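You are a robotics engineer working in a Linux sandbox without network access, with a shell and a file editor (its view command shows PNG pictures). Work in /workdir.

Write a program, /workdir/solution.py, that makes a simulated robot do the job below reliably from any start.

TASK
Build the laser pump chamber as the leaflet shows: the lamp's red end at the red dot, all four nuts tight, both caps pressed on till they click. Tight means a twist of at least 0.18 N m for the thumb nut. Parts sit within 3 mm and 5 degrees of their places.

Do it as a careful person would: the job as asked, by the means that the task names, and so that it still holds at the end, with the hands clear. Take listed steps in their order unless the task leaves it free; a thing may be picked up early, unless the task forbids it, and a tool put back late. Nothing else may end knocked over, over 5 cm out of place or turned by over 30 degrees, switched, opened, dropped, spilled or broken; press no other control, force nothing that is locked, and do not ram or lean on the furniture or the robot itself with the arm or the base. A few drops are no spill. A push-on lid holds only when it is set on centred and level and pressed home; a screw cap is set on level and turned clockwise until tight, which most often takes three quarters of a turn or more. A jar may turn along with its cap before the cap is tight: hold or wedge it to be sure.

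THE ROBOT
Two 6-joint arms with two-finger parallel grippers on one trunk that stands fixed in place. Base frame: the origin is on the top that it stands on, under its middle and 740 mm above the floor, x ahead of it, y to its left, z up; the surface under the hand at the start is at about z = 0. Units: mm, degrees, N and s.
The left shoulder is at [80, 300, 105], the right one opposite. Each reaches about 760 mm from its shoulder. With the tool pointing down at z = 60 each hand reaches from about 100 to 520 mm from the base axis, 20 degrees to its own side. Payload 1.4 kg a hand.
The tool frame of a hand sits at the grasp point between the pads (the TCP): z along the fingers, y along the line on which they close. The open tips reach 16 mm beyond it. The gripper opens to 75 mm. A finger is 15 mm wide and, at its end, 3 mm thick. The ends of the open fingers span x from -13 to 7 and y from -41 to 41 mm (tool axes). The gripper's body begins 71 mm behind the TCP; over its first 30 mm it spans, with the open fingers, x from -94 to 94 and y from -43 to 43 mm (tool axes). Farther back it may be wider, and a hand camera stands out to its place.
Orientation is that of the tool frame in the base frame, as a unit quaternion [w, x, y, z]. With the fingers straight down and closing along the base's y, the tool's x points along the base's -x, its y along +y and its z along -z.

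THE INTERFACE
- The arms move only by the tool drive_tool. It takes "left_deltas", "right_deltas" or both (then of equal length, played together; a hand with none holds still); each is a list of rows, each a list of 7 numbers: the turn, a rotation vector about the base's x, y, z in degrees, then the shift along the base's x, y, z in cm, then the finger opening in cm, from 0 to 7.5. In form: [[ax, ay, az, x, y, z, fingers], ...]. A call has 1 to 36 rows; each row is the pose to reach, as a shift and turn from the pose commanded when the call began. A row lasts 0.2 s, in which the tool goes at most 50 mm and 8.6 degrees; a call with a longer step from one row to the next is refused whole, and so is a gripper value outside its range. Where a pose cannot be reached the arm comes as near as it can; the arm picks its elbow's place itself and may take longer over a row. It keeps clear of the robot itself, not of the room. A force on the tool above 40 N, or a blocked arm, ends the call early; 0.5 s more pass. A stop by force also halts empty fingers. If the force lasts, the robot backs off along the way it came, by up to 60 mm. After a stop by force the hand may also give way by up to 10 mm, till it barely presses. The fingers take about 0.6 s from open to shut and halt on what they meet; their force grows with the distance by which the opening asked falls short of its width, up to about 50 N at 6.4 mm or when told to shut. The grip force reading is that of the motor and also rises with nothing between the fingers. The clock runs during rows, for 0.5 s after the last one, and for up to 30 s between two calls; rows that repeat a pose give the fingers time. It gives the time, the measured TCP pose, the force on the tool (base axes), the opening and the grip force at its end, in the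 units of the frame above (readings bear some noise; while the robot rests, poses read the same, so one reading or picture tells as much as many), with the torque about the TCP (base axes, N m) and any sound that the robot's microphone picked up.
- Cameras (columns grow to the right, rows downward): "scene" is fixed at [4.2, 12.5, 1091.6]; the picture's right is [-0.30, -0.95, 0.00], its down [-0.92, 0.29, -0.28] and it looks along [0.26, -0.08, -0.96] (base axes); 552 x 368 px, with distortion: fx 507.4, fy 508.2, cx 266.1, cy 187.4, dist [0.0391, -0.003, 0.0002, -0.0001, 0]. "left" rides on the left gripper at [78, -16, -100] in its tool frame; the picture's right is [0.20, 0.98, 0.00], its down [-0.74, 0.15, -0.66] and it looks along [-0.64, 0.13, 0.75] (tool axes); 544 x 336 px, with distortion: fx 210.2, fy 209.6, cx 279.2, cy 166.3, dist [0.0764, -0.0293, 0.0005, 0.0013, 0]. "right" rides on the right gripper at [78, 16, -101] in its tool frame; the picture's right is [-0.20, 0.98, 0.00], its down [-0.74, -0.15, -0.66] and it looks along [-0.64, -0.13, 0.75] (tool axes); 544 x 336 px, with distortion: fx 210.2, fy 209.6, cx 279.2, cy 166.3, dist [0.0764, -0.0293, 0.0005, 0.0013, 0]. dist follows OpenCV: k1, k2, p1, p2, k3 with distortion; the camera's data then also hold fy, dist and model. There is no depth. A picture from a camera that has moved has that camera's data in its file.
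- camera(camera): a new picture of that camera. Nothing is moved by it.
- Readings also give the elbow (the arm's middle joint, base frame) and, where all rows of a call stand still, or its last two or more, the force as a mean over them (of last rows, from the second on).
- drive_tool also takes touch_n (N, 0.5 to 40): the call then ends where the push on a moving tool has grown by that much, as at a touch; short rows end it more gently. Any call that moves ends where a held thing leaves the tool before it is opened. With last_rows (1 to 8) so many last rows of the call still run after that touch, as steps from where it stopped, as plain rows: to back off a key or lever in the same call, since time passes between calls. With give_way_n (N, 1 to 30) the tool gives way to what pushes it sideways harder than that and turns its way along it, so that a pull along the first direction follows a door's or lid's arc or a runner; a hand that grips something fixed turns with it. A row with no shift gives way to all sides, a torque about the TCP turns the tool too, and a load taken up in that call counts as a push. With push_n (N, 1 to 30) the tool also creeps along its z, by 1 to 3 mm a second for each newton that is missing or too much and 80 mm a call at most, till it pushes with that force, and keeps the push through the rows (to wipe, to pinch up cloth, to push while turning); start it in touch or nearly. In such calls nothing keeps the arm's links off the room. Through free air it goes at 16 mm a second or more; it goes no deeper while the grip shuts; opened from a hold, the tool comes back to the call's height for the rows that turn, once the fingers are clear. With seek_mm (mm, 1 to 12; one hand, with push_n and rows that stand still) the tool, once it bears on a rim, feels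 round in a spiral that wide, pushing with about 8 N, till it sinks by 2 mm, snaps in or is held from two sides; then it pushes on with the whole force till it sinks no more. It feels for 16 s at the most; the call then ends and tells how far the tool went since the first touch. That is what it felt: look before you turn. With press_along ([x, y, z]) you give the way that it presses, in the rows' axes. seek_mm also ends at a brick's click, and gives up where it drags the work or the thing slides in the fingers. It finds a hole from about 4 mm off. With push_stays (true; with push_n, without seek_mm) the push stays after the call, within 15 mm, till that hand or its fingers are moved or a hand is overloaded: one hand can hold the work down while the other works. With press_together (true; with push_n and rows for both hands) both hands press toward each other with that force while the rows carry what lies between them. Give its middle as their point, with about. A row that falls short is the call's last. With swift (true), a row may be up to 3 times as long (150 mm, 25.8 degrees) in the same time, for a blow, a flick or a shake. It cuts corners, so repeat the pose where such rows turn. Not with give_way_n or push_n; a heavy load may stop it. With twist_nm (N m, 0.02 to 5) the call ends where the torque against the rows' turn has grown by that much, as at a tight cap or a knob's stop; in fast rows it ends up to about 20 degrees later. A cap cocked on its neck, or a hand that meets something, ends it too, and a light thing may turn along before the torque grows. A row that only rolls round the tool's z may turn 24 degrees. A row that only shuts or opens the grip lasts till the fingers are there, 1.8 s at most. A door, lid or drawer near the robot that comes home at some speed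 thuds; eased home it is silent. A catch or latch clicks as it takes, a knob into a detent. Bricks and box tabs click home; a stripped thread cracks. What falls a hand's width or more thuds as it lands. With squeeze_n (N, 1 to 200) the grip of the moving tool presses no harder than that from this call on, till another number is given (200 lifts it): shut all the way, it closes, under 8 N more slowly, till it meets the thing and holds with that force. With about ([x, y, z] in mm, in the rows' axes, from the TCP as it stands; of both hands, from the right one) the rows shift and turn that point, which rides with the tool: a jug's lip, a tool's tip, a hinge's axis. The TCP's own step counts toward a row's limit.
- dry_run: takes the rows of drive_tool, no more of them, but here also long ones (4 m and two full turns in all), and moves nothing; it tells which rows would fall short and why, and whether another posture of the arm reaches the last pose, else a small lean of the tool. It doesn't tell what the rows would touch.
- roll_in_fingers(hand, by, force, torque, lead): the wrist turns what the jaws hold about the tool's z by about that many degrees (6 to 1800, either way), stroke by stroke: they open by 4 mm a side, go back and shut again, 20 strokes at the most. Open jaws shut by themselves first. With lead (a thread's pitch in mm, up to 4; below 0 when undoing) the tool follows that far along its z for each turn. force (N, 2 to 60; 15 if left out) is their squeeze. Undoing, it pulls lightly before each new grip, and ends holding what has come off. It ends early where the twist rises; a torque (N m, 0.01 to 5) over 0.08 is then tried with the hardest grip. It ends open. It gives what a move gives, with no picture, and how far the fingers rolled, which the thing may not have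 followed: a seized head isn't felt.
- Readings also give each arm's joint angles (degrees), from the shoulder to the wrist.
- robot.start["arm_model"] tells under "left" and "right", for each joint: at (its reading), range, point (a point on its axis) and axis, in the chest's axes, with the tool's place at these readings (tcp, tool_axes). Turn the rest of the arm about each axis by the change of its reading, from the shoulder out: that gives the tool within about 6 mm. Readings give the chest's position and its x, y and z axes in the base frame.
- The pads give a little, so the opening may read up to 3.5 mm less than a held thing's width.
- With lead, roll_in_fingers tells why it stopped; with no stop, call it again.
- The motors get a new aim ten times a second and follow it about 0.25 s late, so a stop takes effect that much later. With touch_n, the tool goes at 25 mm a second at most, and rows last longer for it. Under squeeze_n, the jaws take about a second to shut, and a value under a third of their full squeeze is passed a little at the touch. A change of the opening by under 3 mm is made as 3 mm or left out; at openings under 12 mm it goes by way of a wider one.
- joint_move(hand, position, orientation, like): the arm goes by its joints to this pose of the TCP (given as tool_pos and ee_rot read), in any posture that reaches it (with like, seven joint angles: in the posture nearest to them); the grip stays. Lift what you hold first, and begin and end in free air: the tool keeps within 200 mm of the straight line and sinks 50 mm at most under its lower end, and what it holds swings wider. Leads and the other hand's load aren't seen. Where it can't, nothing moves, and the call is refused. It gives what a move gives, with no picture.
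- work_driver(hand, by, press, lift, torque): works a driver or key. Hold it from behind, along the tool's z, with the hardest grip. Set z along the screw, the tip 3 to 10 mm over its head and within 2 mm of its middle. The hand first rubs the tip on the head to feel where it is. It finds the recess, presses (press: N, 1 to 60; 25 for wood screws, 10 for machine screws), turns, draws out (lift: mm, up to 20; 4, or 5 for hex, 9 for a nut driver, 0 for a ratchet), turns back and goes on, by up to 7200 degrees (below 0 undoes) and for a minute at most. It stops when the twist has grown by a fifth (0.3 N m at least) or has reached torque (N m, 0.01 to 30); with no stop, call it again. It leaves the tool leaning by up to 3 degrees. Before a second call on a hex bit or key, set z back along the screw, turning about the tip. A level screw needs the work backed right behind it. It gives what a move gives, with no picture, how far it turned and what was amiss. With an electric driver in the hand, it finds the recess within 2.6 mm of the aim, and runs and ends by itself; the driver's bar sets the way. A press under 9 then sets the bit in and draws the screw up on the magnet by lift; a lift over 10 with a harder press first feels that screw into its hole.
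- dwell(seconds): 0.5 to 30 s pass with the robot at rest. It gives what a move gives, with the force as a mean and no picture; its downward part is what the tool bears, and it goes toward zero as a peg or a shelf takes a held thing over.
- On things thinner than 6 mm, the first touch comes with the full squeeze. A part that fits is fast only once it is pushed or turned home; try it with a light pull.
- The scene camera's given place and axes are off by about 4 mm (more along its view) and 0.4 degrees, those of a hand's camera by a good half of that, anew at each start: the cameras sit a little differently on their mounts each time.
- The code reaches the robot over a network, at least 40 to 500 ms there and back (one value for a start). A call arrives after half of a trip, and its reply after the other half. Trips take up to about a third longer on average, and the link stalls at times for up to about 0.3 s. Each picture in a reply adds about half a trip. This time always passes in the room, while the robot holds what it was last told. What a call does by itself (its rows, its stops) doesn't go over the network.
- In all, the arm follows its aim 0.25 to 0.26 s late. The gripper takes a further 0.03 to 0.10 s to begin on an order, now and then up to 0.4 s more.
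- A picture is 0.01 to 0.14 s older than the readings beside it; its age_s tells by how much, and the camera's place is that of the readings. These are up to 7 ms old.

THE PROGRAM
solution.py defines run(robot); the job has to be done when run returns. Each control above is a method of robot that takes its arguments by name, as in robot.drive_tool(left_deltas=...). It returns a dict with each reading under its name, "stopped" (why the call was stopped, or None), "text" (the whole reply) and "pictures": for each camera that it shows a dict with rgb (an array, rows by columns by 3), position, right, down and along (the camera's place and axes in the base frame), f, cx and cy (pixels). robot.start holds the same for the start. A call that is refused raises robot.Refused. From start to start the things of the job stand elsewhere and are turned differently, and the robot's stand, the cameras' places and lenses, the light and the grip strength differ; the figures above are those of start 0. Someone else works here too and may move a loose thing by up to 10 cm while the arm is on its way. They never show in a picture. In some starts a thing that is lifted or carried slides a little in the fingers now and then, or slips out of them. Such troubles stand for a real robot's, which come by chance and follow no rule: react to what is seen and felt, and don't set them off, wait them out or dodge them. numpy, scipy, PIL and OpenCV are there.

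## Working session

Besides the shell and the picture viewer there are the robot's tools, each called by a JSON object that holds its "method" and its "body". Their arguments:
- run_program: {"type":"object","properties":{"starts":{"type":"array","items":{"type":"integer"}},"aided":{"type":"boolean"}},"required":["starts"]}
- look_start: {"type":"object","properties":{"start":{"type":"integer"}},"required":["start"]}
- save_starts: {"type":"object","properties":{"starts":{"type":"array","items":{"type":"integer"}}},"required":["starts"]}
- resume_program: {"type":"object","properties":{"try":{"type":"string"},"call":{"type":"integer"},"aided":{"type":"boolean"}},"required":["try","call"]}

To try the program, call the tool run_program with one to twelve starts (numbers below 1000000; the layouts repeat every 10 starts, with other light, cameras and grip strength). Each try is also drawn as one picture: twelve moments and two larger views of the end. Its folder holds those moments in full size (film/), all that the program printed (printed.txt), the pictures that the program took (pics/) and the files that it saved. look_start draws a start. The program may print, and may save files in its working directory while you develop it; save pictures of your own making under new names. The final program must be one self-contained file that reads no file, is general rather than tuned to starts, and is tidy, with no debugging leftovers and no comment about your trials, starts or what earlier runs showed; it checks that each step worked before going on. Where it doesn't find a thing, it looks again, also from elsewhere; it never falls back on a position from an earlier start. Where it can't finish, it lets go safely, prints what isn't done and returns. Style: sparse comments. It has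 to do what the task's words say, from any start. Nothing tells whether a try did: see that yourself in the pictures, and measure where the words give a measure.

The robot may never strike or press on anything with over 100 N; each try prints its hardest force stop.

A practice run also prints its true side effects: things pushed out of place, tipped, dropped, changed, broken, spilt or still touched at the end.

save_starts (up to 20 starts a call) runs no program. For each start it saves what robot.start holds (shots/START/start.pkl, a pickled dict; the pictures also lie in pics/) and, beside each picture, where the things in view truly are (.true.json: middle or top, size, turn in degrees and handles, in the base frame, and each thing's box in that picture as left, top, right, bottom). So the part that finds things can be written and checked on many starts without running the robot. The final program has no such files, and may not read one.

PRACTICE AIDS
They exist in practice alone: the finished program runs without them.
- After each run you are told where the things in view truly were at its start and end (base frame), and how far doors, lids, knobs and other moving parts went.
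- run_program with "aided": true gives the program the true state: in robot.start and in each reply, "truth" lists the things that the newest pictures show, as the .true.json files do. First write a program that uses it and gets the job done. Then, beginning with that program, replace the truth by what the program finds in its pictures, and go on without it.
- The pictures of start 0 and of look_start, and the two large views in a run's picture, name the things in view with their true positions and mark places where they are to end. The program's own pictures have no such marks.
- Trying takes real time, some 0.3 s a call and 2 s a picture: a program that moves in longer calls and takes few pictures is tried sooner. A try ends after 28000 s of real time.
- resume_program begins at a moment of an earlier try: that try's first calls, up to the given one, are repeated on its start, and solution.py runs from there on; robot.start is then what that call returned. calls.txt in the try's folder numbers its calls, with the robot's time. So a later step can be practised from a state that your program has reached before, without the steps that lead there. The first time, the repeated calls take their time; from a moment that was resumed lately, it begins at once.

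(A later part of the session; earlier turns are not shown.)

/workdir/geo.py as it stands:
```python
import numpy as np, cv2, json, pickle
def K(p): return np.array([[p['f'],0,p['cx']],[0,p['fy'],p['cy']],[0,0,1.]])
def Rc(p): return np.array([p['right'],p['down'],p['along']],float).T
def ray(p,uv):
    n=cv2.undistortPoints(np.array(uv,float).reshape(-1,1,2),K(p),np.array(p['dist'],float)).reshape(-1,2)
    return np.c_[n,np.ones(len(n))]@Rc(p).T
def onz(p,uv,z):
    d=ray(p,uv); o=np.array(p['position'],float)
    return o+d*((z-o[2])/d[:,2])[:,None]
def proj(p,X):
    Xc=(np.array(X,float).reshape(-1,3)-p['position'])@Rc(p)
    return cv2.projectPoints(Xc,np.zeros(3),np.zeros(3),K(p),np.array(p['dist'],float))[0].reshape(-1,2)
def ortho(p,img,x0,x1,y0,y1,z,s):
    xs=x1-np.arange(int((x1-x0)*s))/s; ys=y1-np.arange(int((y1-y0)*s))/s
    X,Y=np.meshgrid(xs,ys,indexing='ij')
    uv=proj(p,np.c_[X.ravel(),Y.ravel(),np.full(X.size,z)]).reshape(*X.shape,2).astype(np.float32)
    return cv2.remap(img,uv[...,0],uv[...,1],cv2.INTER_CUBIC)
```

View /workdir/v/a.png

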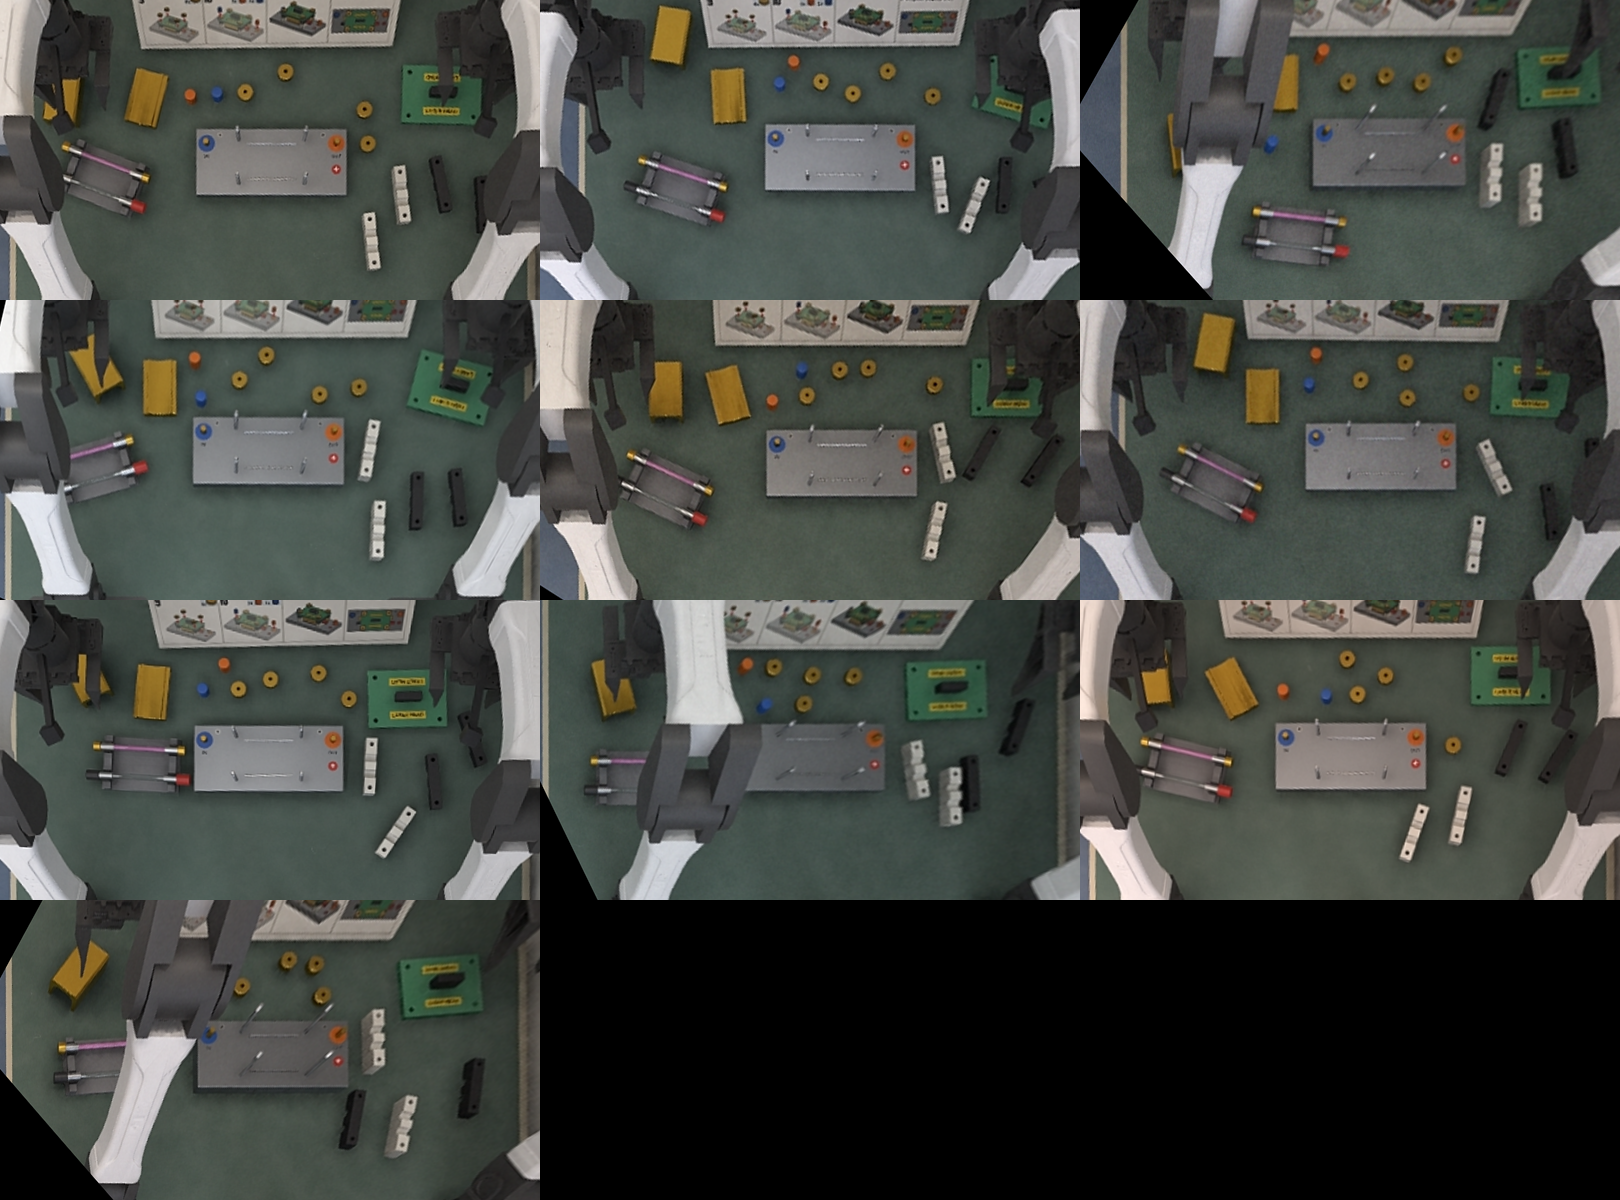

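```bash
cd /workdir; cat > solution.py <<'E'
import numpy as np, pickle, os, sys, math
from scipy.spatial.transform import Rotation as Rot
DOWN=np.diag([-1.,1,-1])
def rv(*a): return Rot.from_rotvec(np.radians(a)).as_matrix()
class Arm:
    def __init__(s,robot,side):
        s.r=robot;s.side=side;s.last=robot.start
        s.p,s.R=s.read();s.gap=75
    def read(s):
        q=s.last[s.side+'_ee_rot']
        return np.array(s.last[s.side+'_tool_pos'],float),Rot.from_quat([*q[1:],q[0]]).as_matrix()
    def go(s,p,R,gap=None,**k):
        if gap is not None:s.gap=gap
        d=np.array(p,float)-s.p;w=Rot.from_matrix(R@s.R.T).as_rotvec(degrees=True)
        n=max(1,math.ceil(np.linalg.norm(d)/30),math.ceil(np.linalg.norm(w)/6))
        rows=[[*(w*t),*(d*t/10),s.gap/10] for t in [(i+1)/n for i in range(n)]+[1,1]]
        s.last=s.r.drive_tool(**{s.side+'_deltas':[[float(x) for x in r] for r in rows]},**k)
        s.p=np.array(p,float);s.R=R
        a,b=s.read()
        print(s.side,'go',np.round(p,1),'err',np.round(a-s.p,1),np.round(Rot.from_matrix(b@R.T).as_rotvec(degrees=True),1),s.last['stopped'],list(s.last['pictures']), s.last[s.side+'_contact_force'])
        return s.last
def run(robot):
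    print(os.getcwd(),__file__ if '__file__' in globals() else None,os.listdir('.'),os.path.exists('/workdir/geo.py'),dir(robot))
    A=Arm(robot,'right');L=Arm(robot,'left')
    log=[]
    def shot(a):
        r=robot.camera(camera=a.side);log.append(r);return r
    print(A.go([400,-300,200],DOWN)['text'])
    print(shot(A)['text'])
    for z,x,pit in [(230,470,35),(130,440,35)]:
        for y in ([-150,-50,50,140] if z>200 else [140,50,-50,-150]):
            A.go([x,y,z],rv(0,-pit,0)@DOWN);shot(A)
    for p in [(400,0,150),(380,0,100),(380,-80,80),(380,80,80),(330,0,100)]:
        A.go(p,DOWN);shot(A)
    for p in [(330,-200,120),(290,-220,60),(340,-280,60),(490,-284,70)]:
        A.go(p,DOWN);shot(A)
    for p in [(400,300,150),(340,280,80),(480,210,60),(480,340,70),(480,100,60)]:
        L.go(p,DOWN);shot(L)
    pickle.dump(log,open('log.pkl','wb'))
E
```

```text
(no output)
```

{"method": "run_program", "body": {"starts": [0], "aided": true}}

```text
start 0: the program ran to its end; ended at 56 s after 46 calls; force stops 0; side effects: none; picture: runs/003_start0/film.png
truly, at the start (base frame, mm): tube saddle middle [202.0, -166.0, 12.0], turned -84.0 degrees; tube clamp middle [298.0, -282.0, 9.0], turned -78.0 degrees; tube saddle middle [279.0, -215.0, 12.0], turned -84.0 degrees; tube clamp middle [265.0, -351.0, 9.0], turned -87.0 degrees; flat reflector middle [442.0, 209.0, 7.0], turned -14.0 degrees; arched reflector middle [441.0, 345.0, 15.0], turned -6.0 degrees; laser rod middle [331.0, 272.0, 20.0], turned -111.0 degrees; arc lamp middle [286.0, 289.0, 20.0], turned -111.0 degrees; chamber cover middle [449.0, -284.0, 13.0], turned -91.0 degrees; thumb nut middle [451.0, 44.0, 8.0], turned -65.0 degrees; thumb nut middle [485.0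, -23.0, 8.0], turned -90.0 degrees; thumb nut middle [365.0, -160.0, 8.0], turned -78.0 degrees; thumb nut middle [422.0, -155.0, 8.0], turned -119.0 degrees; blue port cap middle [448.0, 90.0, 11.0], turned -98.0 degrees; orange port cap middle [443.0, 134.0, 11.0], turned -112.0 degrees; tube rest middle [309.0, 281.0, 10.0], turned -111.0 degrees
truly, at the end (base frame, mm): tube saddle middle [202.0, -166.0, 12.0], turned -84.0 degrees; tube clamp middle [298.0, -282.0, 9.0], turned -78.0 degrees; tube saddle middle [279.0, -215.0, 12.0], turned -84.0 degrees; tube clamp middle [265.0, -354.0, 9.0], turned -93.0 degrees; flat reflector middle [442.0, 209.0, 7.0], turned -14.0 degrees; arched reflector middle [441.0, 345.0, 15.0], turned -6.0 degrees; laser rod middle [331.0, 272.0, 20.0], turned -111.0 degrees; arc lamp middle [286.0, 289.0, 20.0], turned -111.0 degrees; chamber cover middle [476.0, -277.0, 13.0], turned -73.0 degrees; thumb nut middle [451.0, 44.0, 8.0], turned -65.0 degrees; thumb nut middle [485.0, -23.0, 8.0], turned -90.0 degrees; thumb nut middle [365.0, -164.0, 8.0], turned -80.0 degrees; thumb nut middle [422.0, -155.0, 8.0], turned -119.0 degrees; blue port cap middle [448.0, 90.0, 11.0], turned -98.0 degrees; orange port cap middle [443.0, 134.0, 11.0], turned -112.0 degrees; pump chamber leaflet middle [638.0, -19.0, 133.0], turned -90.0 degrees
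.0, 0.6, -0.5]
right_moment: [-0.02, -0.09, 0.03]
right_finger_gap: 75.0
right_grip_force: 0.0
right_joint angles: [0.3, 26.1, 0.0, 66.9, 87.6, 89.9, 0.3]
right_elbow: [195.9, -299.0, 342.1]
right hand out of reach, approached as far as the arm can: row 2 (row 2: joint 4 at its end (1 is at the shoulder); short by 23.0 mm and 0.0 degrees)
right joints allow a turn about the tool's z of: [120.0, -120.0]
chest position: [0.1, 0.0, 104.9]
chest axes: [[1.0, 0.0, 0.0], [0.0, 1.0, 0.0], [0.0, 0.0, 1.0]]
taken
right go [ 470 -150  230] err [ -2.4   1.5 -52.3] [0.  1.6 0.4] None [] [0.6, -0.6, -0.1]
right go [470 -50 230] err [ -1.1   0.4 -48.2] [0.4 0.7 0.4] None [] [-3.0, -1.7, -1.7]
right go [470  50 230] err [ -2.1 -35.5 -53.1] [0.  1.3 0.3] None [] [-2.3, -3.4, -0.7]
right go [470 140 230] err [  -2.1 -123.2  -48.9] [0.5 0.7 0.4] None [] [-0.6, -1.1, 0.4]
right go [440 140 130] err [  -2.4 -123.2  -52.7] [-0.1  1.4 -0. ] None [] [1.3, 2.4, 0.3]
right go [440  50 130] err [  -3.  -120.1  -51.7] [-0.   1.  -0.3] None [] [1.0, 0.7, 1.2]
right go [440 -50 130] err [  -3.4 -118.3  -49.8] [-0.   0.9 -0.3] None [] [1.0, 0.7, 1.6]
right go [ 440 -150  130] err [  -4.  -120.7  -52.2] [ 0.1  1.1 -0.2] None [] [0.3, 0.3, 0.4]
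right go [400   0 150] err [  -3.1 -122.9  -49.5] [ 0.   0.2 -0.1] None [] [-2.1, -2.5, -0.8]
right go [380   0 100] err [  -1.5 -124.1  -51.2] [-0.2  0.9 -0.1] None [] [1.9, 0.5, 0.9]
right go [380 -80  80] err [  -1.5 -119.8  -47.9] [ 0.1  0.6 -0.1] None [] [1.1, 0.5, 1.3]
right go [380  80  80] err [  -2.1 -227.9  -36.3] [-21.2   2.7   0.2] None [] [0.2, -22.2, 3.2]
right go [330   0 100] err [   2.4 -122.1  -49. ] [-0.3 -0.7 -0.1] None [] [2.7, 0.2, 0.9]
right go [ 330 -200  120] err [  -2.6 -123.5  -52.3] [-0.5  1.1 -0.2] None [] [0.3, 1.1, -0.4]
right go [ 290 -220   60] err [   0.5 -120.8  -44.1] [ 0.1  0.3 -0.1] None [] [1.8, -0.6, 6.0]
right go [ 340 -280   60] err [ -27. -103.  -42.] [ 3.9  5.6 -1. ] None [] [-3.7, 3.1, 2.9]
right go [ 490 -284   70] err [ -17.8 -104.1  -45.8] [ 3.3  4.  -1.8] None [] [-4.6, 5.9, -0.4]
left go [400 300 150] err [12.8 -1.5 -1.5] [-0.1 -3.3  0.1] None [] [-1.9, 0.2, -2.2]
left go [340 280  80] err [-0.1  0.1  0.7] [-0.1  0.5  0. ] None [] [1.7, -0.2, 0.2]
left go [480 210  60] err [ 0.7  1.8 -0.5] [-0.3 -0.5  0. ] None [] [-3.9, 0.3, -1.7]
left go [480 340  70] err [8.6 1.  0.9] [ 0.1 -2.3  0.2] None [] [-2.0, 0.1, -0.9]
left go [480 100  60] err [37.9 38.1  1.3] [-2.8 -9.8  0.8] None [] [-9.7, 4.4, -5.2]
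```

```bash
cd /workdir; head -c 2500 runs/003_start0/printed.txt; ls runs/003_start0 runs/003_start0/pics | head -30; head -12 runs/003_start0/calls.txt | cut -c1-250
```

```text
/workdir/runs/003_start0 solution.py ['.link', 'solution.py', 'printed.txt', 'pics'] True ['Refused', '__class__', '__delattr__', '__dict__', '__dir__', '__doc__', '__eq__', '__firstlineno__', '__format__', '__ge__', '__getattr__', '__getattribute__', '__getstate__', '__gt__', '__hash__', '__init__', '__init_subclass__', '__le__', '__lt__', '__module__', '__ne__', '__new__', '__reduce__', '__reduce_ex__', '__repr__', '__setattr__', '__sizeof__', '__static_attributes__', '__str__', '__subclasshook__', '__weakref__', '_answer', '_n', 'start']
right go [ 400 -300  200] err [ -3.1   2.7 -50.6] [0.1 0.7 0. ] None [] [-2.0, 0.6, -0.5]
clock: 1.1
left_tool_pos: [398.4, 296.2, 104.6]
left_ee_rot: [-0.005, 0.001, 1.0, -0.003]
left_contact_force: [-0.4, -0.1, 0.9]
left_moment: [0.01, -0.01, 0.02]
left_finger_gap: 75.0
left_grip_force: 0.1
left_joint angles: [0.4, 25.2, 0.0, 78.5, 76.9, 89.7, 0.4]
left_elbow: [192.1, 299.1, 344.0]
right_tool_pos: [396.9, -297.3, 149.4]
right_ee_rot: [-0.006, 0.0, 1.0, 0.001]
right_contact_force: [-2.0, 0.6, -0.5]
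right_moment: [-0.02, -0.09, 0.03]
right_finger_gap: 75.0
right_grip_force: 0.0
right_joint angles: [0.3, 26.1, 0.0, 66.9, 87.6, 89.9, 0.3]
right_elbow: [195.9, -299.0, 342.1]
right hand out of reach, approached as far as the arm can: row 2 (row 2: joint 4 at its end (1 is at the shoulder); short by 23.0 mm and 0.0 degrees)
right joints allow a turn about the tool's z of: [120.0, -120.0]
chest position: [0.1, 0.0, 104.9]
chest axes: [[1.0, 0.0, 0.0], [0.0, 1.0, 0.0], [0.0, 0.0, 1.0]]
taken
right go [ 470 -150  230] err [ -2.4   1.5 -52.3] [0.  1.6 0.4] None [] [0.6, -0.6, -0.1]
right go [470 -50 230] err [ -1.1   0.4 -48.2] [0.4 0.7 0.4] None [] [-3.0, -1.7, -1.7]
right go [470  50 230] err [ -2.1 -35.5 -53.1] [0.  1.3 0.3] None [] [-2.3, -3.4, -0.7]
right go [470 140 230] err [  -2.1 -123.2  -48.9] [0.5 0.7 0.4] None [] [-0.6, -1.1, 0.4]
right go [440 140 130] err [  -2.4 -123.2  -52.7] [-0.1  1.4 -0. ] None [] [1.3, 2.4, 0.3]
right go [440  50 130] err [  -3.  -120.1  -51.7] [-0.   1.  -0.3] None [] [1.0, 0.7, 1.2]
right go [440 -50 130] err [  -3.4 -118.3  -49.8] [-0.   0.9 -0.3] None [] [1.0, 0.7, 1.6]
right go [ 440 -150  130] err [  -4.  -120.7  -52.2] [ 0.1  1.1 -0.2] None [] [0.3, 0.3, 0.4]
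right go [400   0 150] err [  -3.1 -122.9  -49.5] [ 0.   0.2 -0.1] None [] [-2.1, -2.5, -0.8]
right go [380   0 100] err [  -1.5 -124.1  -51.2] [-0.2  0.9 -0.1] None [] [1.9, 0.5, 0.9]
right go [380 -80  80] err [  -1.5 -119.8  -4runs/003_start0:
calls.txt
film
film.png
log.pkl
pics
printed.txt
solution.py

runs/003_start0/pics:
000_left.json
000_left.png
000_right.json
000_right.png
000_scene.json
000_scene.png
002_right.json
002_right.png
004_right.json
004_right.png
007_right.json
007_right.png
009_right.json
009_right.png
011_right.json
011_right.png
014_right.json
014_right.png
016_right.json
016_right.png
1 1.1 s drive_tool
2 1.4 s camera
3 3.9 s drive_tool
4 4.2 s camera
5 6.4 s drive_tool
6 6.7 s camera
7 8.3 s drive_tool
8 8.6 s camera
9 9.8 s drive_tool
10 10.1 s camera
11 12.3 s drive_tool
12 12.6 s camera
```

View /workdir/runs/003_start0/film.png

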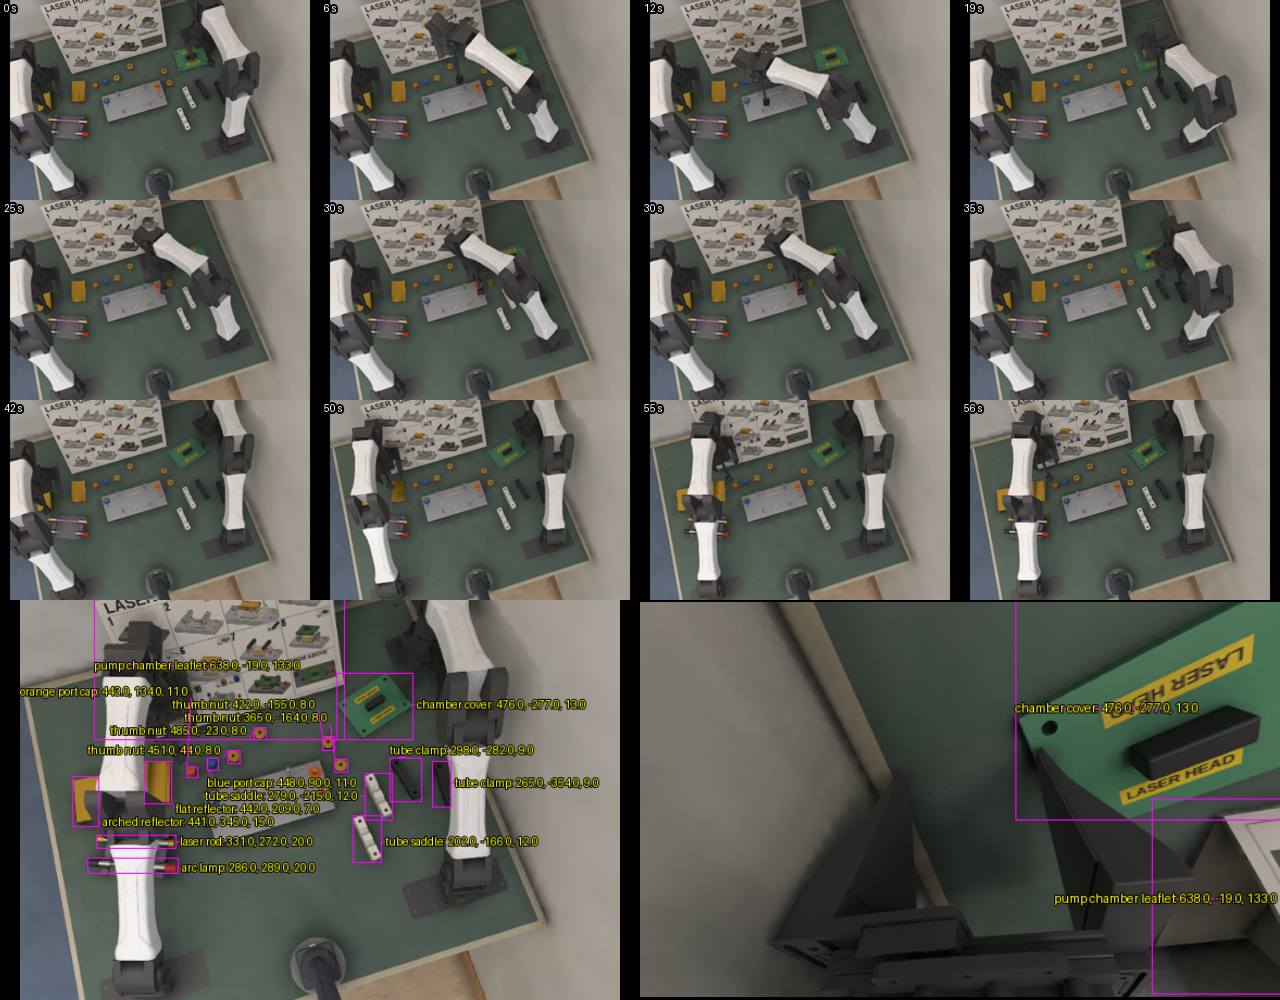

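```bash
cd /workdir; ls runs/003_start0/pics/*.png | tr '\n' ' '; cat > mont.py <<'E'
import sys,cv2,numpy as np
def mont(ims,cols,s=1,rot=False,labels=None):
    o=[]
    for i,im in enumerate(ims):
        if rot: im=im[::-1,::-1]
        im=cv2.resize(np.ascontiguousarray(im),None,fx=s,fy=s,interpolation=cv2.INTER_CUBIC if s>1 else cv2.INTER_AREA)
        if labels: cv2.putText(im,str(labels[i]),(3,14),0,0.5,(0,255,255),1)
        o.append(im)
    h=max(i.shape[0] for i in o);w=max(i.shape[1] for i in o)
    o=[cv2.copyMakeBorder(i,0,h-i.shape[0],0,w-i.shape[1],0) for i in o]
    while len(o)%cols:o.append(o[0]*0)
    return np.vstack([np.hstack(o[i:i+cols]) for i in range(0,len(o),cols)])
if __name__=='__main__':
    out,cols,s,rot=sys.argv[1],int(sys.argv[2]),float(sys.argv[3]),int(sys.argv[4])
    fs=sys.argv[5:]
    cv2.imwrite(out,mont([cv2.imread(f) for f in fs],cols,s,rot,[f.split('/')[-1][:-4] for f in fs]))
E
python3 mont.py v/a.png 2 1.5 1 $(ls runs/003_start0/pics/*right.png | sed -n 3,8p)
```

```text
runs/003_start0/pics/000_left.png runs/003_start0/pics/000_right.png runs/003_start0/pics/000_scene.png runs/003_start0/pics/002_right.png runs/003_start0/pics/004_right.png runs/003_start0/pics/007_right.png runs/003_start0/pics/009_right.png runs/003_start0/pics/011_right.png runs/003_start0/pics/014_right.png runs/003_start0/pics/016_right.png runs/003_start0/pics/018_right.png runs/003_start0/pics/021_right.png runs/003_start0/pics/023_right.png runs/003_start0/pics/025_right.png runs/003_start0/pics/028_right.png runs/003_start0/pics/030_right.png runs/003_start0/pics/033_right.png runs/003_start0/pics/036_right.png runs/003_start0/pics/038_right.png runs/003_start0/pics/040_right.png runs/003_start0/pics/043_right.png runs/003_start0/pics/045_left.png runs/003_start0/pics/047_left.png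 runs/003_start0/pics/050_left.png runs/003_start0/pics/052_left.png runs/003_start0/pics/055_left.png 
```

View /workdir/v/a.png

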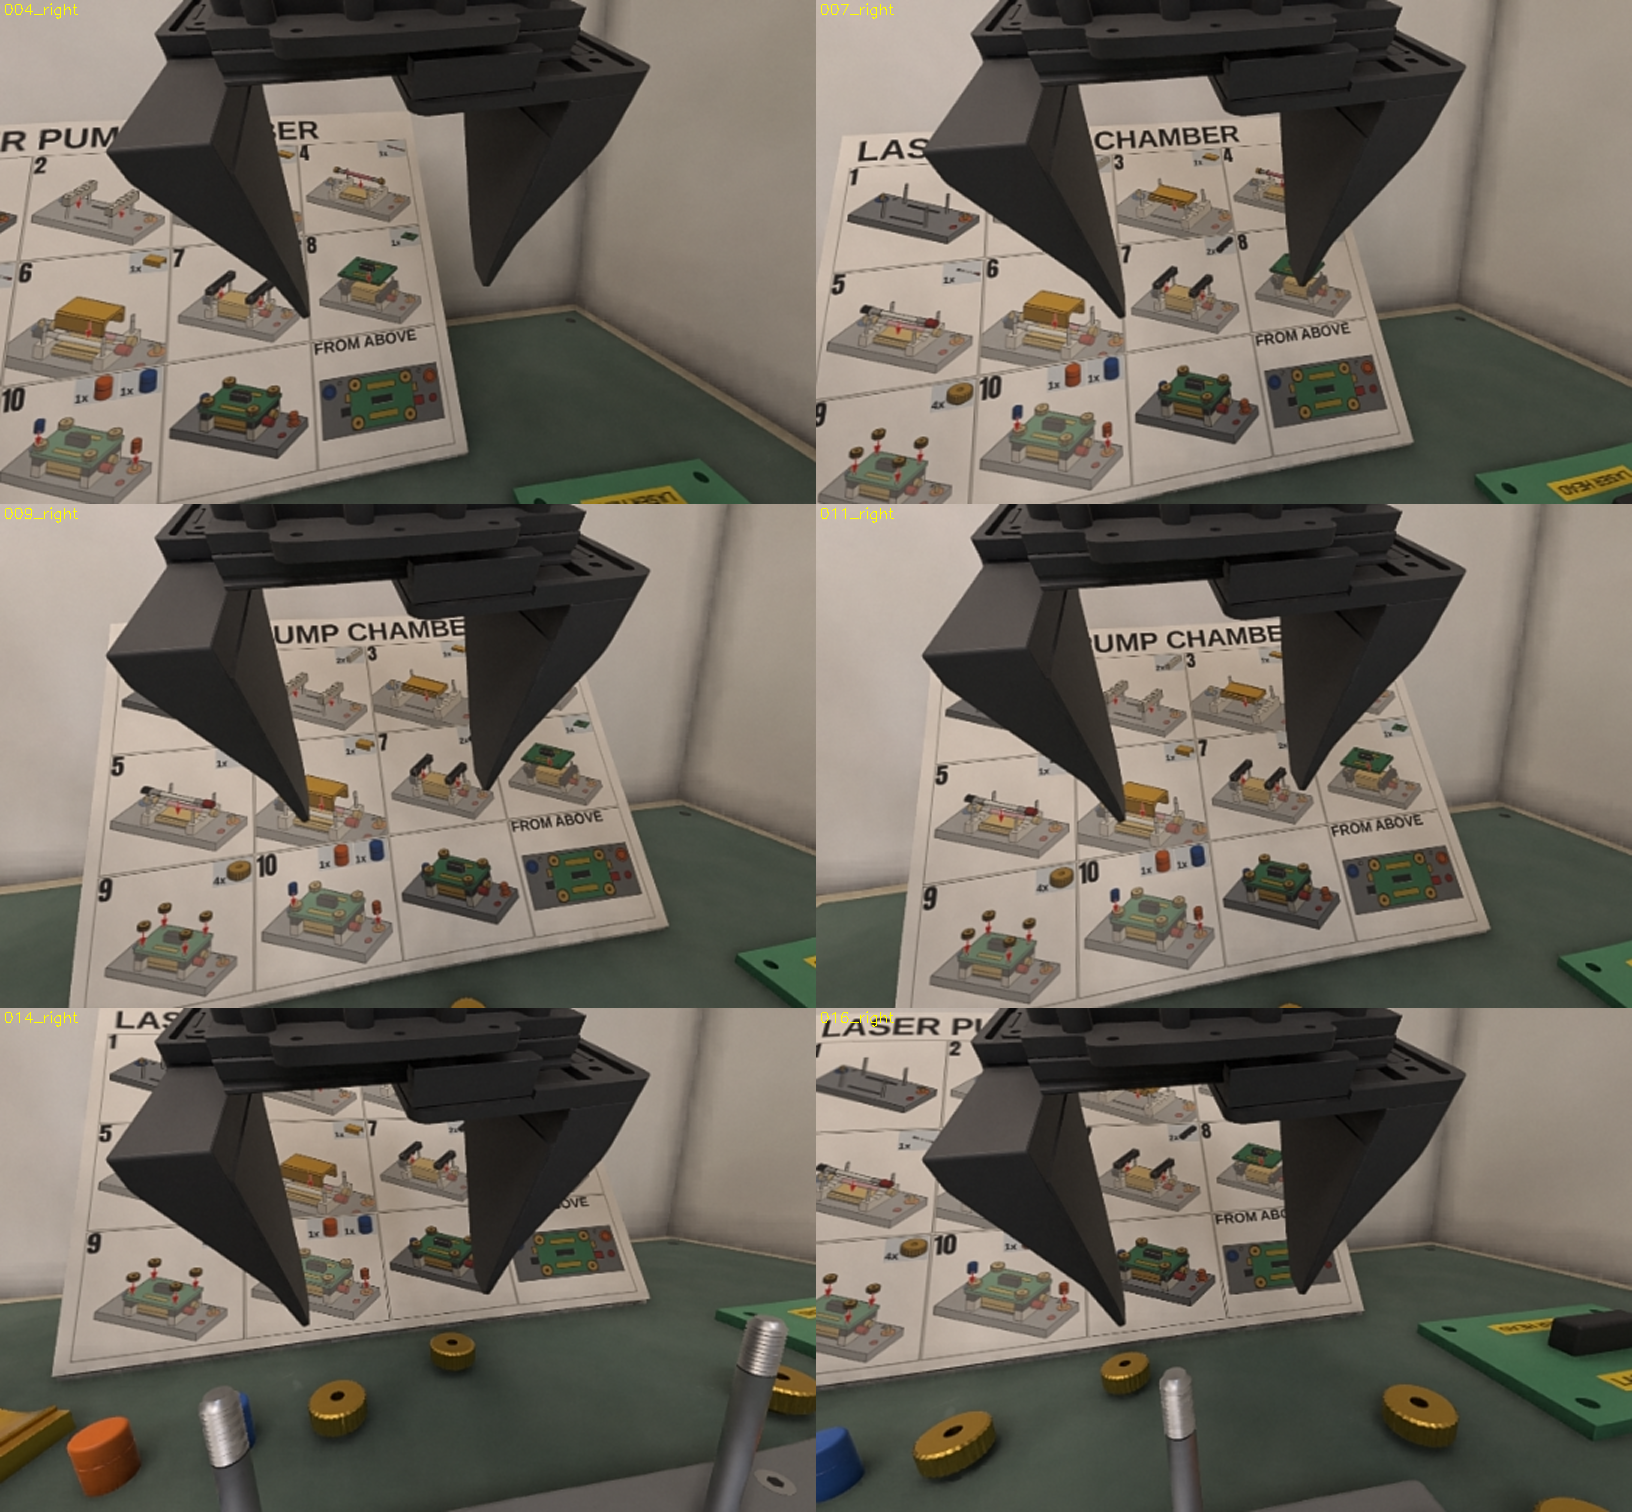

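```bash
cd /workdir; P=runs/003_start0/pics; python3 mont.py v/a.png 3 1 1 $P/023_right.png $P/025_right.png $P/030_right.png $P/033_right.png $P/036_right.png $P/038_right.png $P/045_left.png $P/047_left.png $P/050_left.png $P/052_left.png $P/055_left.png $P/043_right.png
```

```text
(no output)
```

View /workdir/v/a.png

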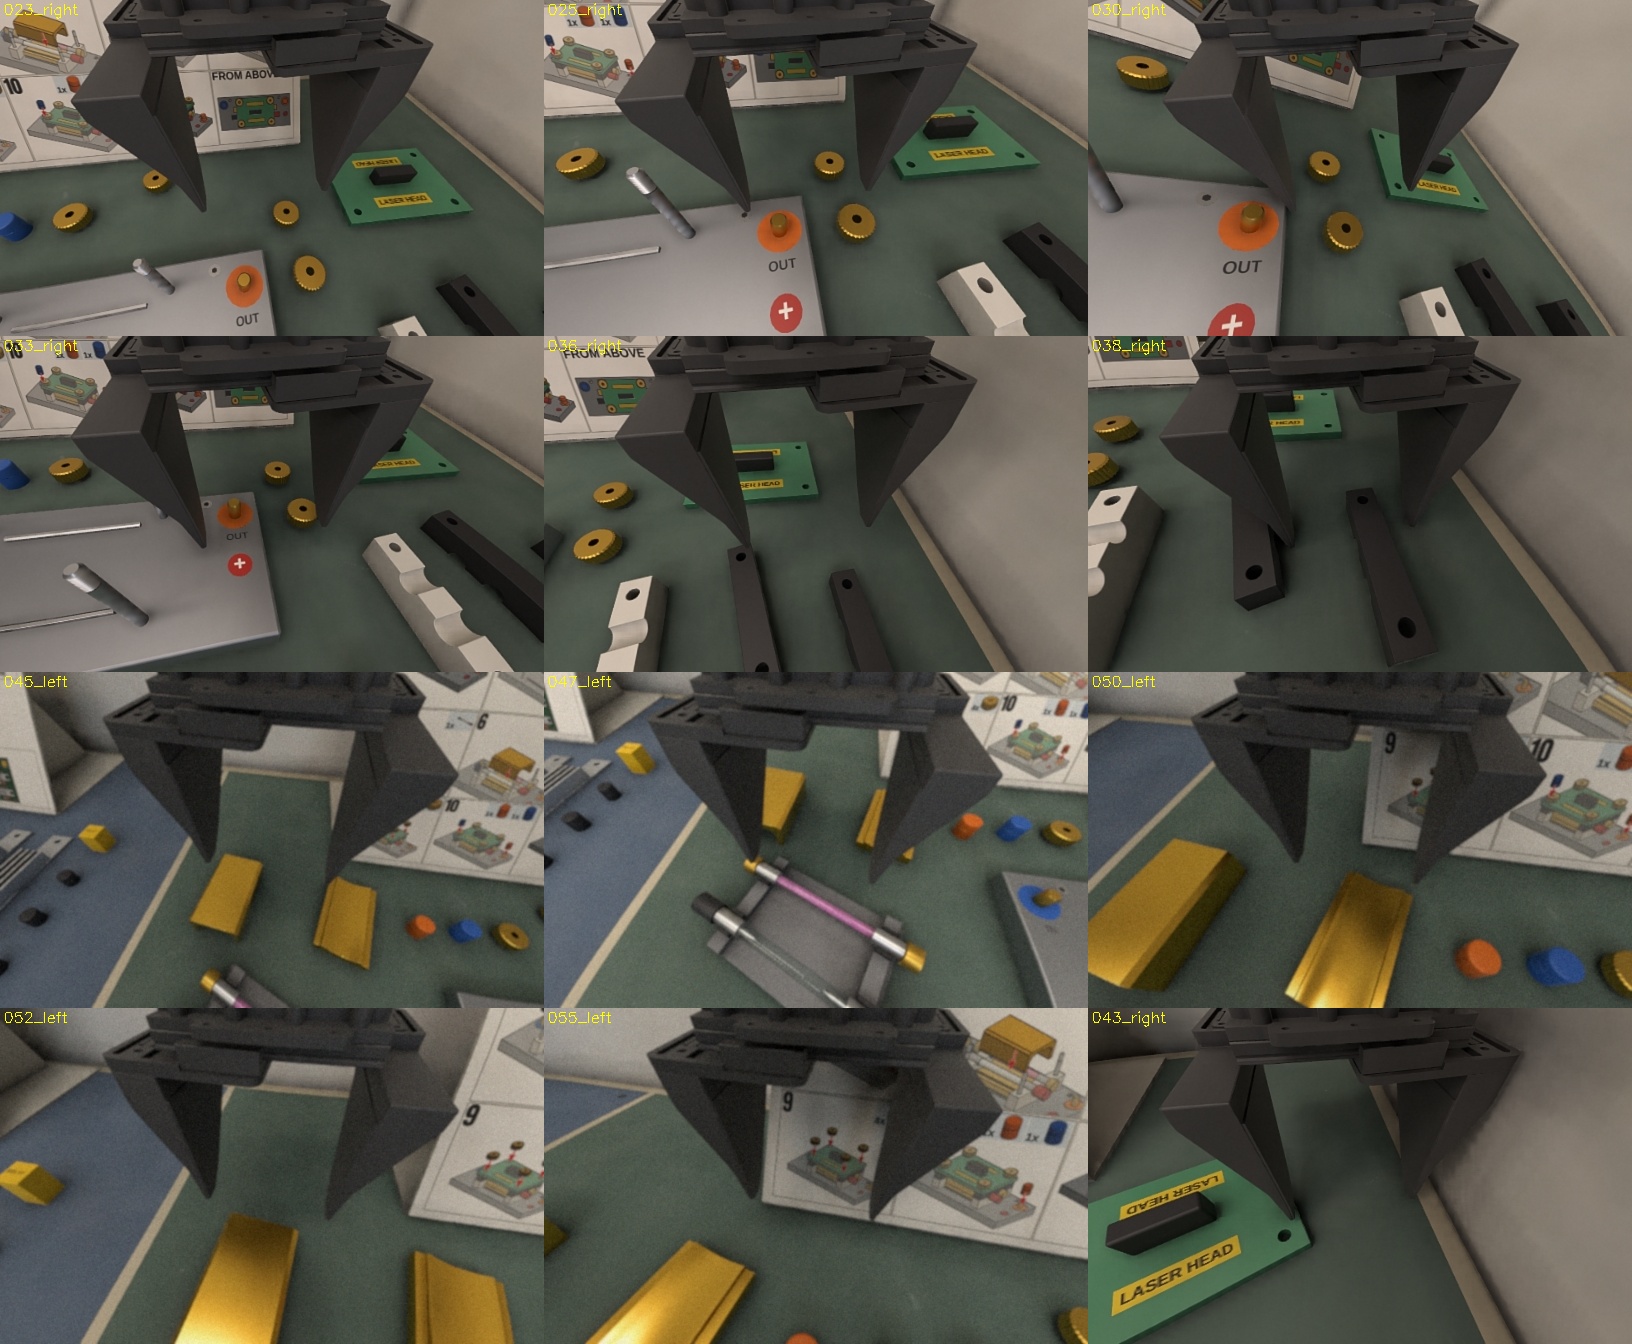

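```bash
cd /workdir; mkdir -p dev; cat > dev/kin.py <<'E'
import numpy as np, math
from scipy.spatial.transform import Rotation as Rot
DOWN=np.diag([-1.,1,-1])
def rv(*a): return Rot.from_rotvec(np.radians(a)).as_matrix()
def T(R=np.eye(3),p=(0,0,0)):
    M=np.eye(4);M[:3,:3]=R;M[:3,3]=p;return M
def pose(p,yaw=0,pitch=0,roll=0): return T(rv(0,0,yaw)@rv(0,-pitch,0)@rv(roll,0,0)@DOWN,p)
def rvec(R): return Rot.from_matrix(R).as_rotvec(degrees=True)
IDX=[0,1,3,4,5,6]
class Kin:
    def __init__(s,start,side):
        m=start['arm_model'][side]
        s.q0=np.array(m['at'])[IDX];s.rng=np.array(m['range'])[IDX]
        c=np.array(start['chest position'])
        s.pt=np.array(m['point'])[IDX]+c;s.ax=np.array(m['axis'])[IDX];s.ax/=np.linalg.norm(s.ax,axis=1)[:,None]
        s.T0=T(Rot.from_matrix(np.array(m['tool_axes']).T).as_matrix(),np.array(m['tcp'])+c)
    def fk(s,q,jac=False):
        M=np.eye(4);P=[];A=[]
        for a,p,d in zip(s.ax,s.pt,np.radians(q-s.q0)):
            P.append(M[:3,:3]@p+M[:3,3]);A.append(M[:3,:3]@a)
            R=Rot.from_rotvec(a*d).as_matrix();M=M@T(R,p-R@p)
        M=M@s.T0
        if not jac:return M
        A=np.array(A);P=np.array(P)
        return M,np.vstack([np.cross(A,M[:3,3]-P).T*math.pi/180,A.T])
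    def ik(s,G,q=None):
        q=s.q0.copy() if q is None else np.array(q,float)
        for i in range(60):
            M,J=s.fk(q,True)
            e=np.r_[G[:3,3]-M[:3,3],rvec(G[:3,:3]@M[:3,:3].T)]
            if np.abs(e).max()<.02:return q
            w=np.array([1,1,1,4,4,4.]);Jw=J*w[:,None]
            d=np.linalg.solve(Jw.T@Jw+.02*np.eye(6),Jw.T@(e*w));q=q+d*min(1,20/np.abs(d).max())
        return None
    def margin(s,G):
        q=s.ik(G)
        if q is None:return -99
        return min((q-s.rng[:,0]).min(),(s.rng[:,1]-q).min())
class Arm:
    def __init__(s,robot,side):
        s.r=robot;s.side=side;s.last=robot.start;s.gap=75;s.kin=Kin(robot.start,side)
    def read(s):
        q=s.last[s.side+'_ee_rot']
        return T(Rot.from_quat([*q[1:],q[0]]).as_matrix(),s.last[s.side+'_tool_pos'])
    def step(s,d,w=(0,0,0),gap=None,hold=1,speed=30,**k):
        if gap is not None:s.gap=gap
        d=np.array(d,float);w=np.array(w,float)
        n=max(1,math.ceil(np.linalg.norm(d)/speed),math.ceil(np.linalg.norm(w)/7))
        rows=[[*(w*t),*(d*t/10),s.gap/10] for t in [(i+1)/n for i in range(n)]+[1]*hold]
        s.last=s.r.drive_tool(**{s.side+'_deltas':[[float(x) for x in r] for r in rows]},**k)
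        return s.last
    def err(s,G):
        M=s.read();return G[:3,3]-M[:3,3],rvec(G[:3,:3]@M[:3,:3].T)
    def go(s,G,gap=None,**k):
        if s.kin.margin(G)<0: print('unreachable',G[:3,3]);return None
        s.step(*s.err(G),gap,**k)
        d,w=s.err(G)
        print(s.side,'go',np.round(G[:3,3],1),'err',np.round(d,1),np.round(w,1),s.last['stopped'],s.last[s.side+'_contact_force'],[l for l in s.last['text'].split('\n') if 'reach' in l])
        return s.last
E
cat > /tmp/t.py <<'E'
import sys;sys.path.insert(0,'/workdir/dev')
from kin import *
import pickle
s=pickle.load(open('shots/0/start.pkl','rb'))
k=Kin(s,'right')
log=pickle.load(open('runs/003_start0/log.pkl','rb'))
print(log[0].keys())
for r in log[:6]:
    if 'right_joint angles' in r: print(k.fk(np.array(r['right_joint angles'])[IDX])[:3,3]-r['right_tool_pos'])
def zmax(x,y,yaw,pit=0):
    zs=[z for z in range(0,200,10) if k.margin(pose((x,y,z),yaw,pit))>2]
    return (zs[0],zs[-1]) if zs else None
for (x,y) in [(335,-54),(335,0),(335,54),(371,-54),(371,54),(299,54),(200,-200),(460,-300),(493,-30),(450,-100)]:
    print(x,y,[zmax(x,y,yaw) for yaw in (-90,-60,-30,0,45,90,130)])
E
python3 /tmp/t.py
```

```text
dict_keys(['stopped', 'text', 'taken', 'truth', 'pictures'])
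335 -54 [None, (0, 150), (0, 140), (0, 130), (0, 120), (0, 130), (0, 140)]
335 0 [None, (0, 130), (0, 120), (0, 110), (0, 90), (0, 100), (0, 120)]
335 54 [None, (0, 110), (0, 90), (0, 70), (0, 40), (0, 60), (0, 80)]
371 -54 [None, (0, 140), (0, 120), (0, 110), (0, 100), (0, 110), (0, 130)]
371 54 [None, (0, 90), (0, 60), (0, 30), (0, 0), (0, 20), (0, 60)]
299 54 [None, (0, 130), (0, 110), (0, 90), (0, 70), (0, 80), (0, 100)]
200 -200 [(0, 140), (0, 150), (0, 160), (0, 160), (0, 160), (0, 160), (0, 150)]
460 -300 [(0, 130), (0, 120), (0, 100), (0, 100), (0, 110), (0, 130), None]
493 -30 [None, (0, 10), None, None, None, None, (0, 20)]
450 -100 [(0, 120), (0, 100), (0, 80), (0, 60), (0, 60), (0, 80), (0, 110)]
```

```bash
cd /workdir; python3 -c "
import cv2,numpy as np
from mont import mont
ims=[];lab=[]
for i in range(20):
    for c in ['left','right']:
        im=cv2.imread(f'shots/{i}/pics/000_{c}.png')
        ims.append(im[60:220,170:374] );lab.append(f'{i}{c[0]}')
cv2.imwrite('v/a.png',mont(ims,8,1,True,lab))
"
```

```text
(no output)
```

View /workdir/v/a.png

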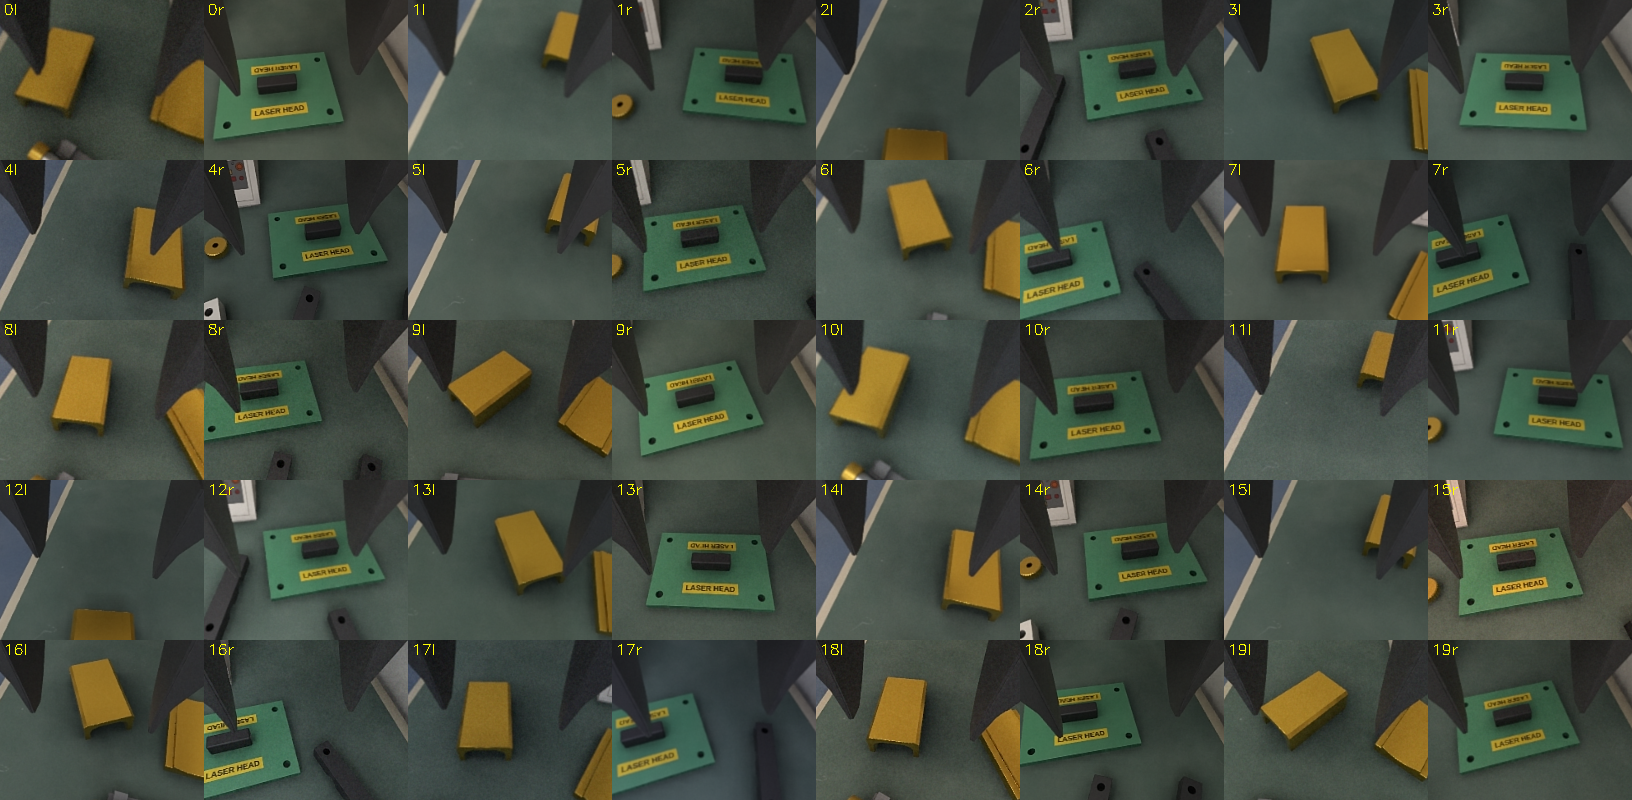

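```bash
cd /workdir; cat > solution.py <<'E'
import sys;sys.path.insert(0,'/workdir/dev')
from kin import *
import pickle
def run(robot):
    A=Arm(robot,'right');L=Arm(robot,'left')
    log=[]
    def shot(a,tag):
        r=robot.camera(camera=a.side);log.append((tag,a.side,a.last,r['pictures'][a.side]));return r
    def view(a,tag,p,yaw=0,pit=0,roll=0):
        if a.go(pose(p,yaw,pit,roll),hold=2): shot(a,tag)
    def see(a,tag,P,z,yaw,pit,tz=15):
        G=pose((0,0,z),yaw,pit)
        c=G[:3,:3]@[78,16 if a.side=='right' else -16,-100]+G[:3,3]
        d=G[:3,:3]@[-.33,-.06 if a.side=='right' else .06,.94]
        hit=c+d*(tz-c[2])/d[2]
        view(a,tag,(P[0]-hit[0],P[1]-hit[1],z),yaw,pit)
    for a,s in ((A,-1),(L,1)):
        view(a,'start',(380,s*200,120),0,5)
        for p,yaw,pit in [((370,s*60,115),0,10),((370,0,115),0,15),((390,0,150),0,20),((350,s*-40,115),-s*20,20),((350,0,110),-s*45,10),((335,s*20,110),-s*90,5),((335,s*80,110),-s*90,10),((335,s*40,110),s*40,0),((335,s*20,105),s*60,0),((335,s*54,105),0,0),((330,0,105),0,30),((335,s*54,105),-s*90,30),((335,s*100,130),-s*45,20)]:
            view(a,'base',p,yaw,pit)
        view(a,'start',(380,s*200,120),0,5)
        if s<0:
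            for tag,P in (('saddle',(235,-182)),('clamp',(349,-267)),('cover',(471,-267)),('nut',(353,-170))):
                for z,yaw,pit in ((90,0,0),(70,60,15),(70,-60,15),(70,80,35),(70,0,35)):
                    see(a,tag,P,z,yaw,pit)
            view(a,'start',(420,-200,130),0,25)
            for p,pit in (((570,-130,230),50),((560,-50,230),50),((520,-60,160),50)):view(a,'leaf',p,20,pit)
        else:
            for tag,P in (('rest',(316,275)),('flat',(449,198)),('arch',(461,327)),('cap',(442,112))):
                for z,yaw,pit in ((90,0,10),(70,-50,15),(70,50,15),(70,-80,35),(70,0,35)):
                    if tag=='cap' and yaw==50:continue
                    see(a,tag,P,z+(30 if tag=='cap' else 0),yaw,pit)
            view(a,'start',(420,200,130),0,25)
            for p,pit in (((570,130,230),50),((560,50,230),50),((530,130,170),50)):view(a,'leaf',p,-10,pit)
        view(a,'start',(380,s*300,120),0,5)
        for g in (50,25,10,0):
            a.step((0,0,0),gap=g,hold=3);shot(a,'gap')
        a.step((0,0,0),gap=75,hold=3)
    A.go(pose((335,-54,110),0,0))
    for d in [(1,0,0)]*4+[(-1,0,0)]*4+[(0,1,0)]*4+[(0,-1,0)]*4+[(0,0,1)]*4+[(0,0,-1)]*4:
        m=A.read();A.step(d,hold=1);print(d,np.round(A.read()[:3,3]-m[:3,3],1),A.last['right_contact_force'])
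    pickle.dump(log,open('log.pkl','wb'))
E
```

```text
(no output)
```

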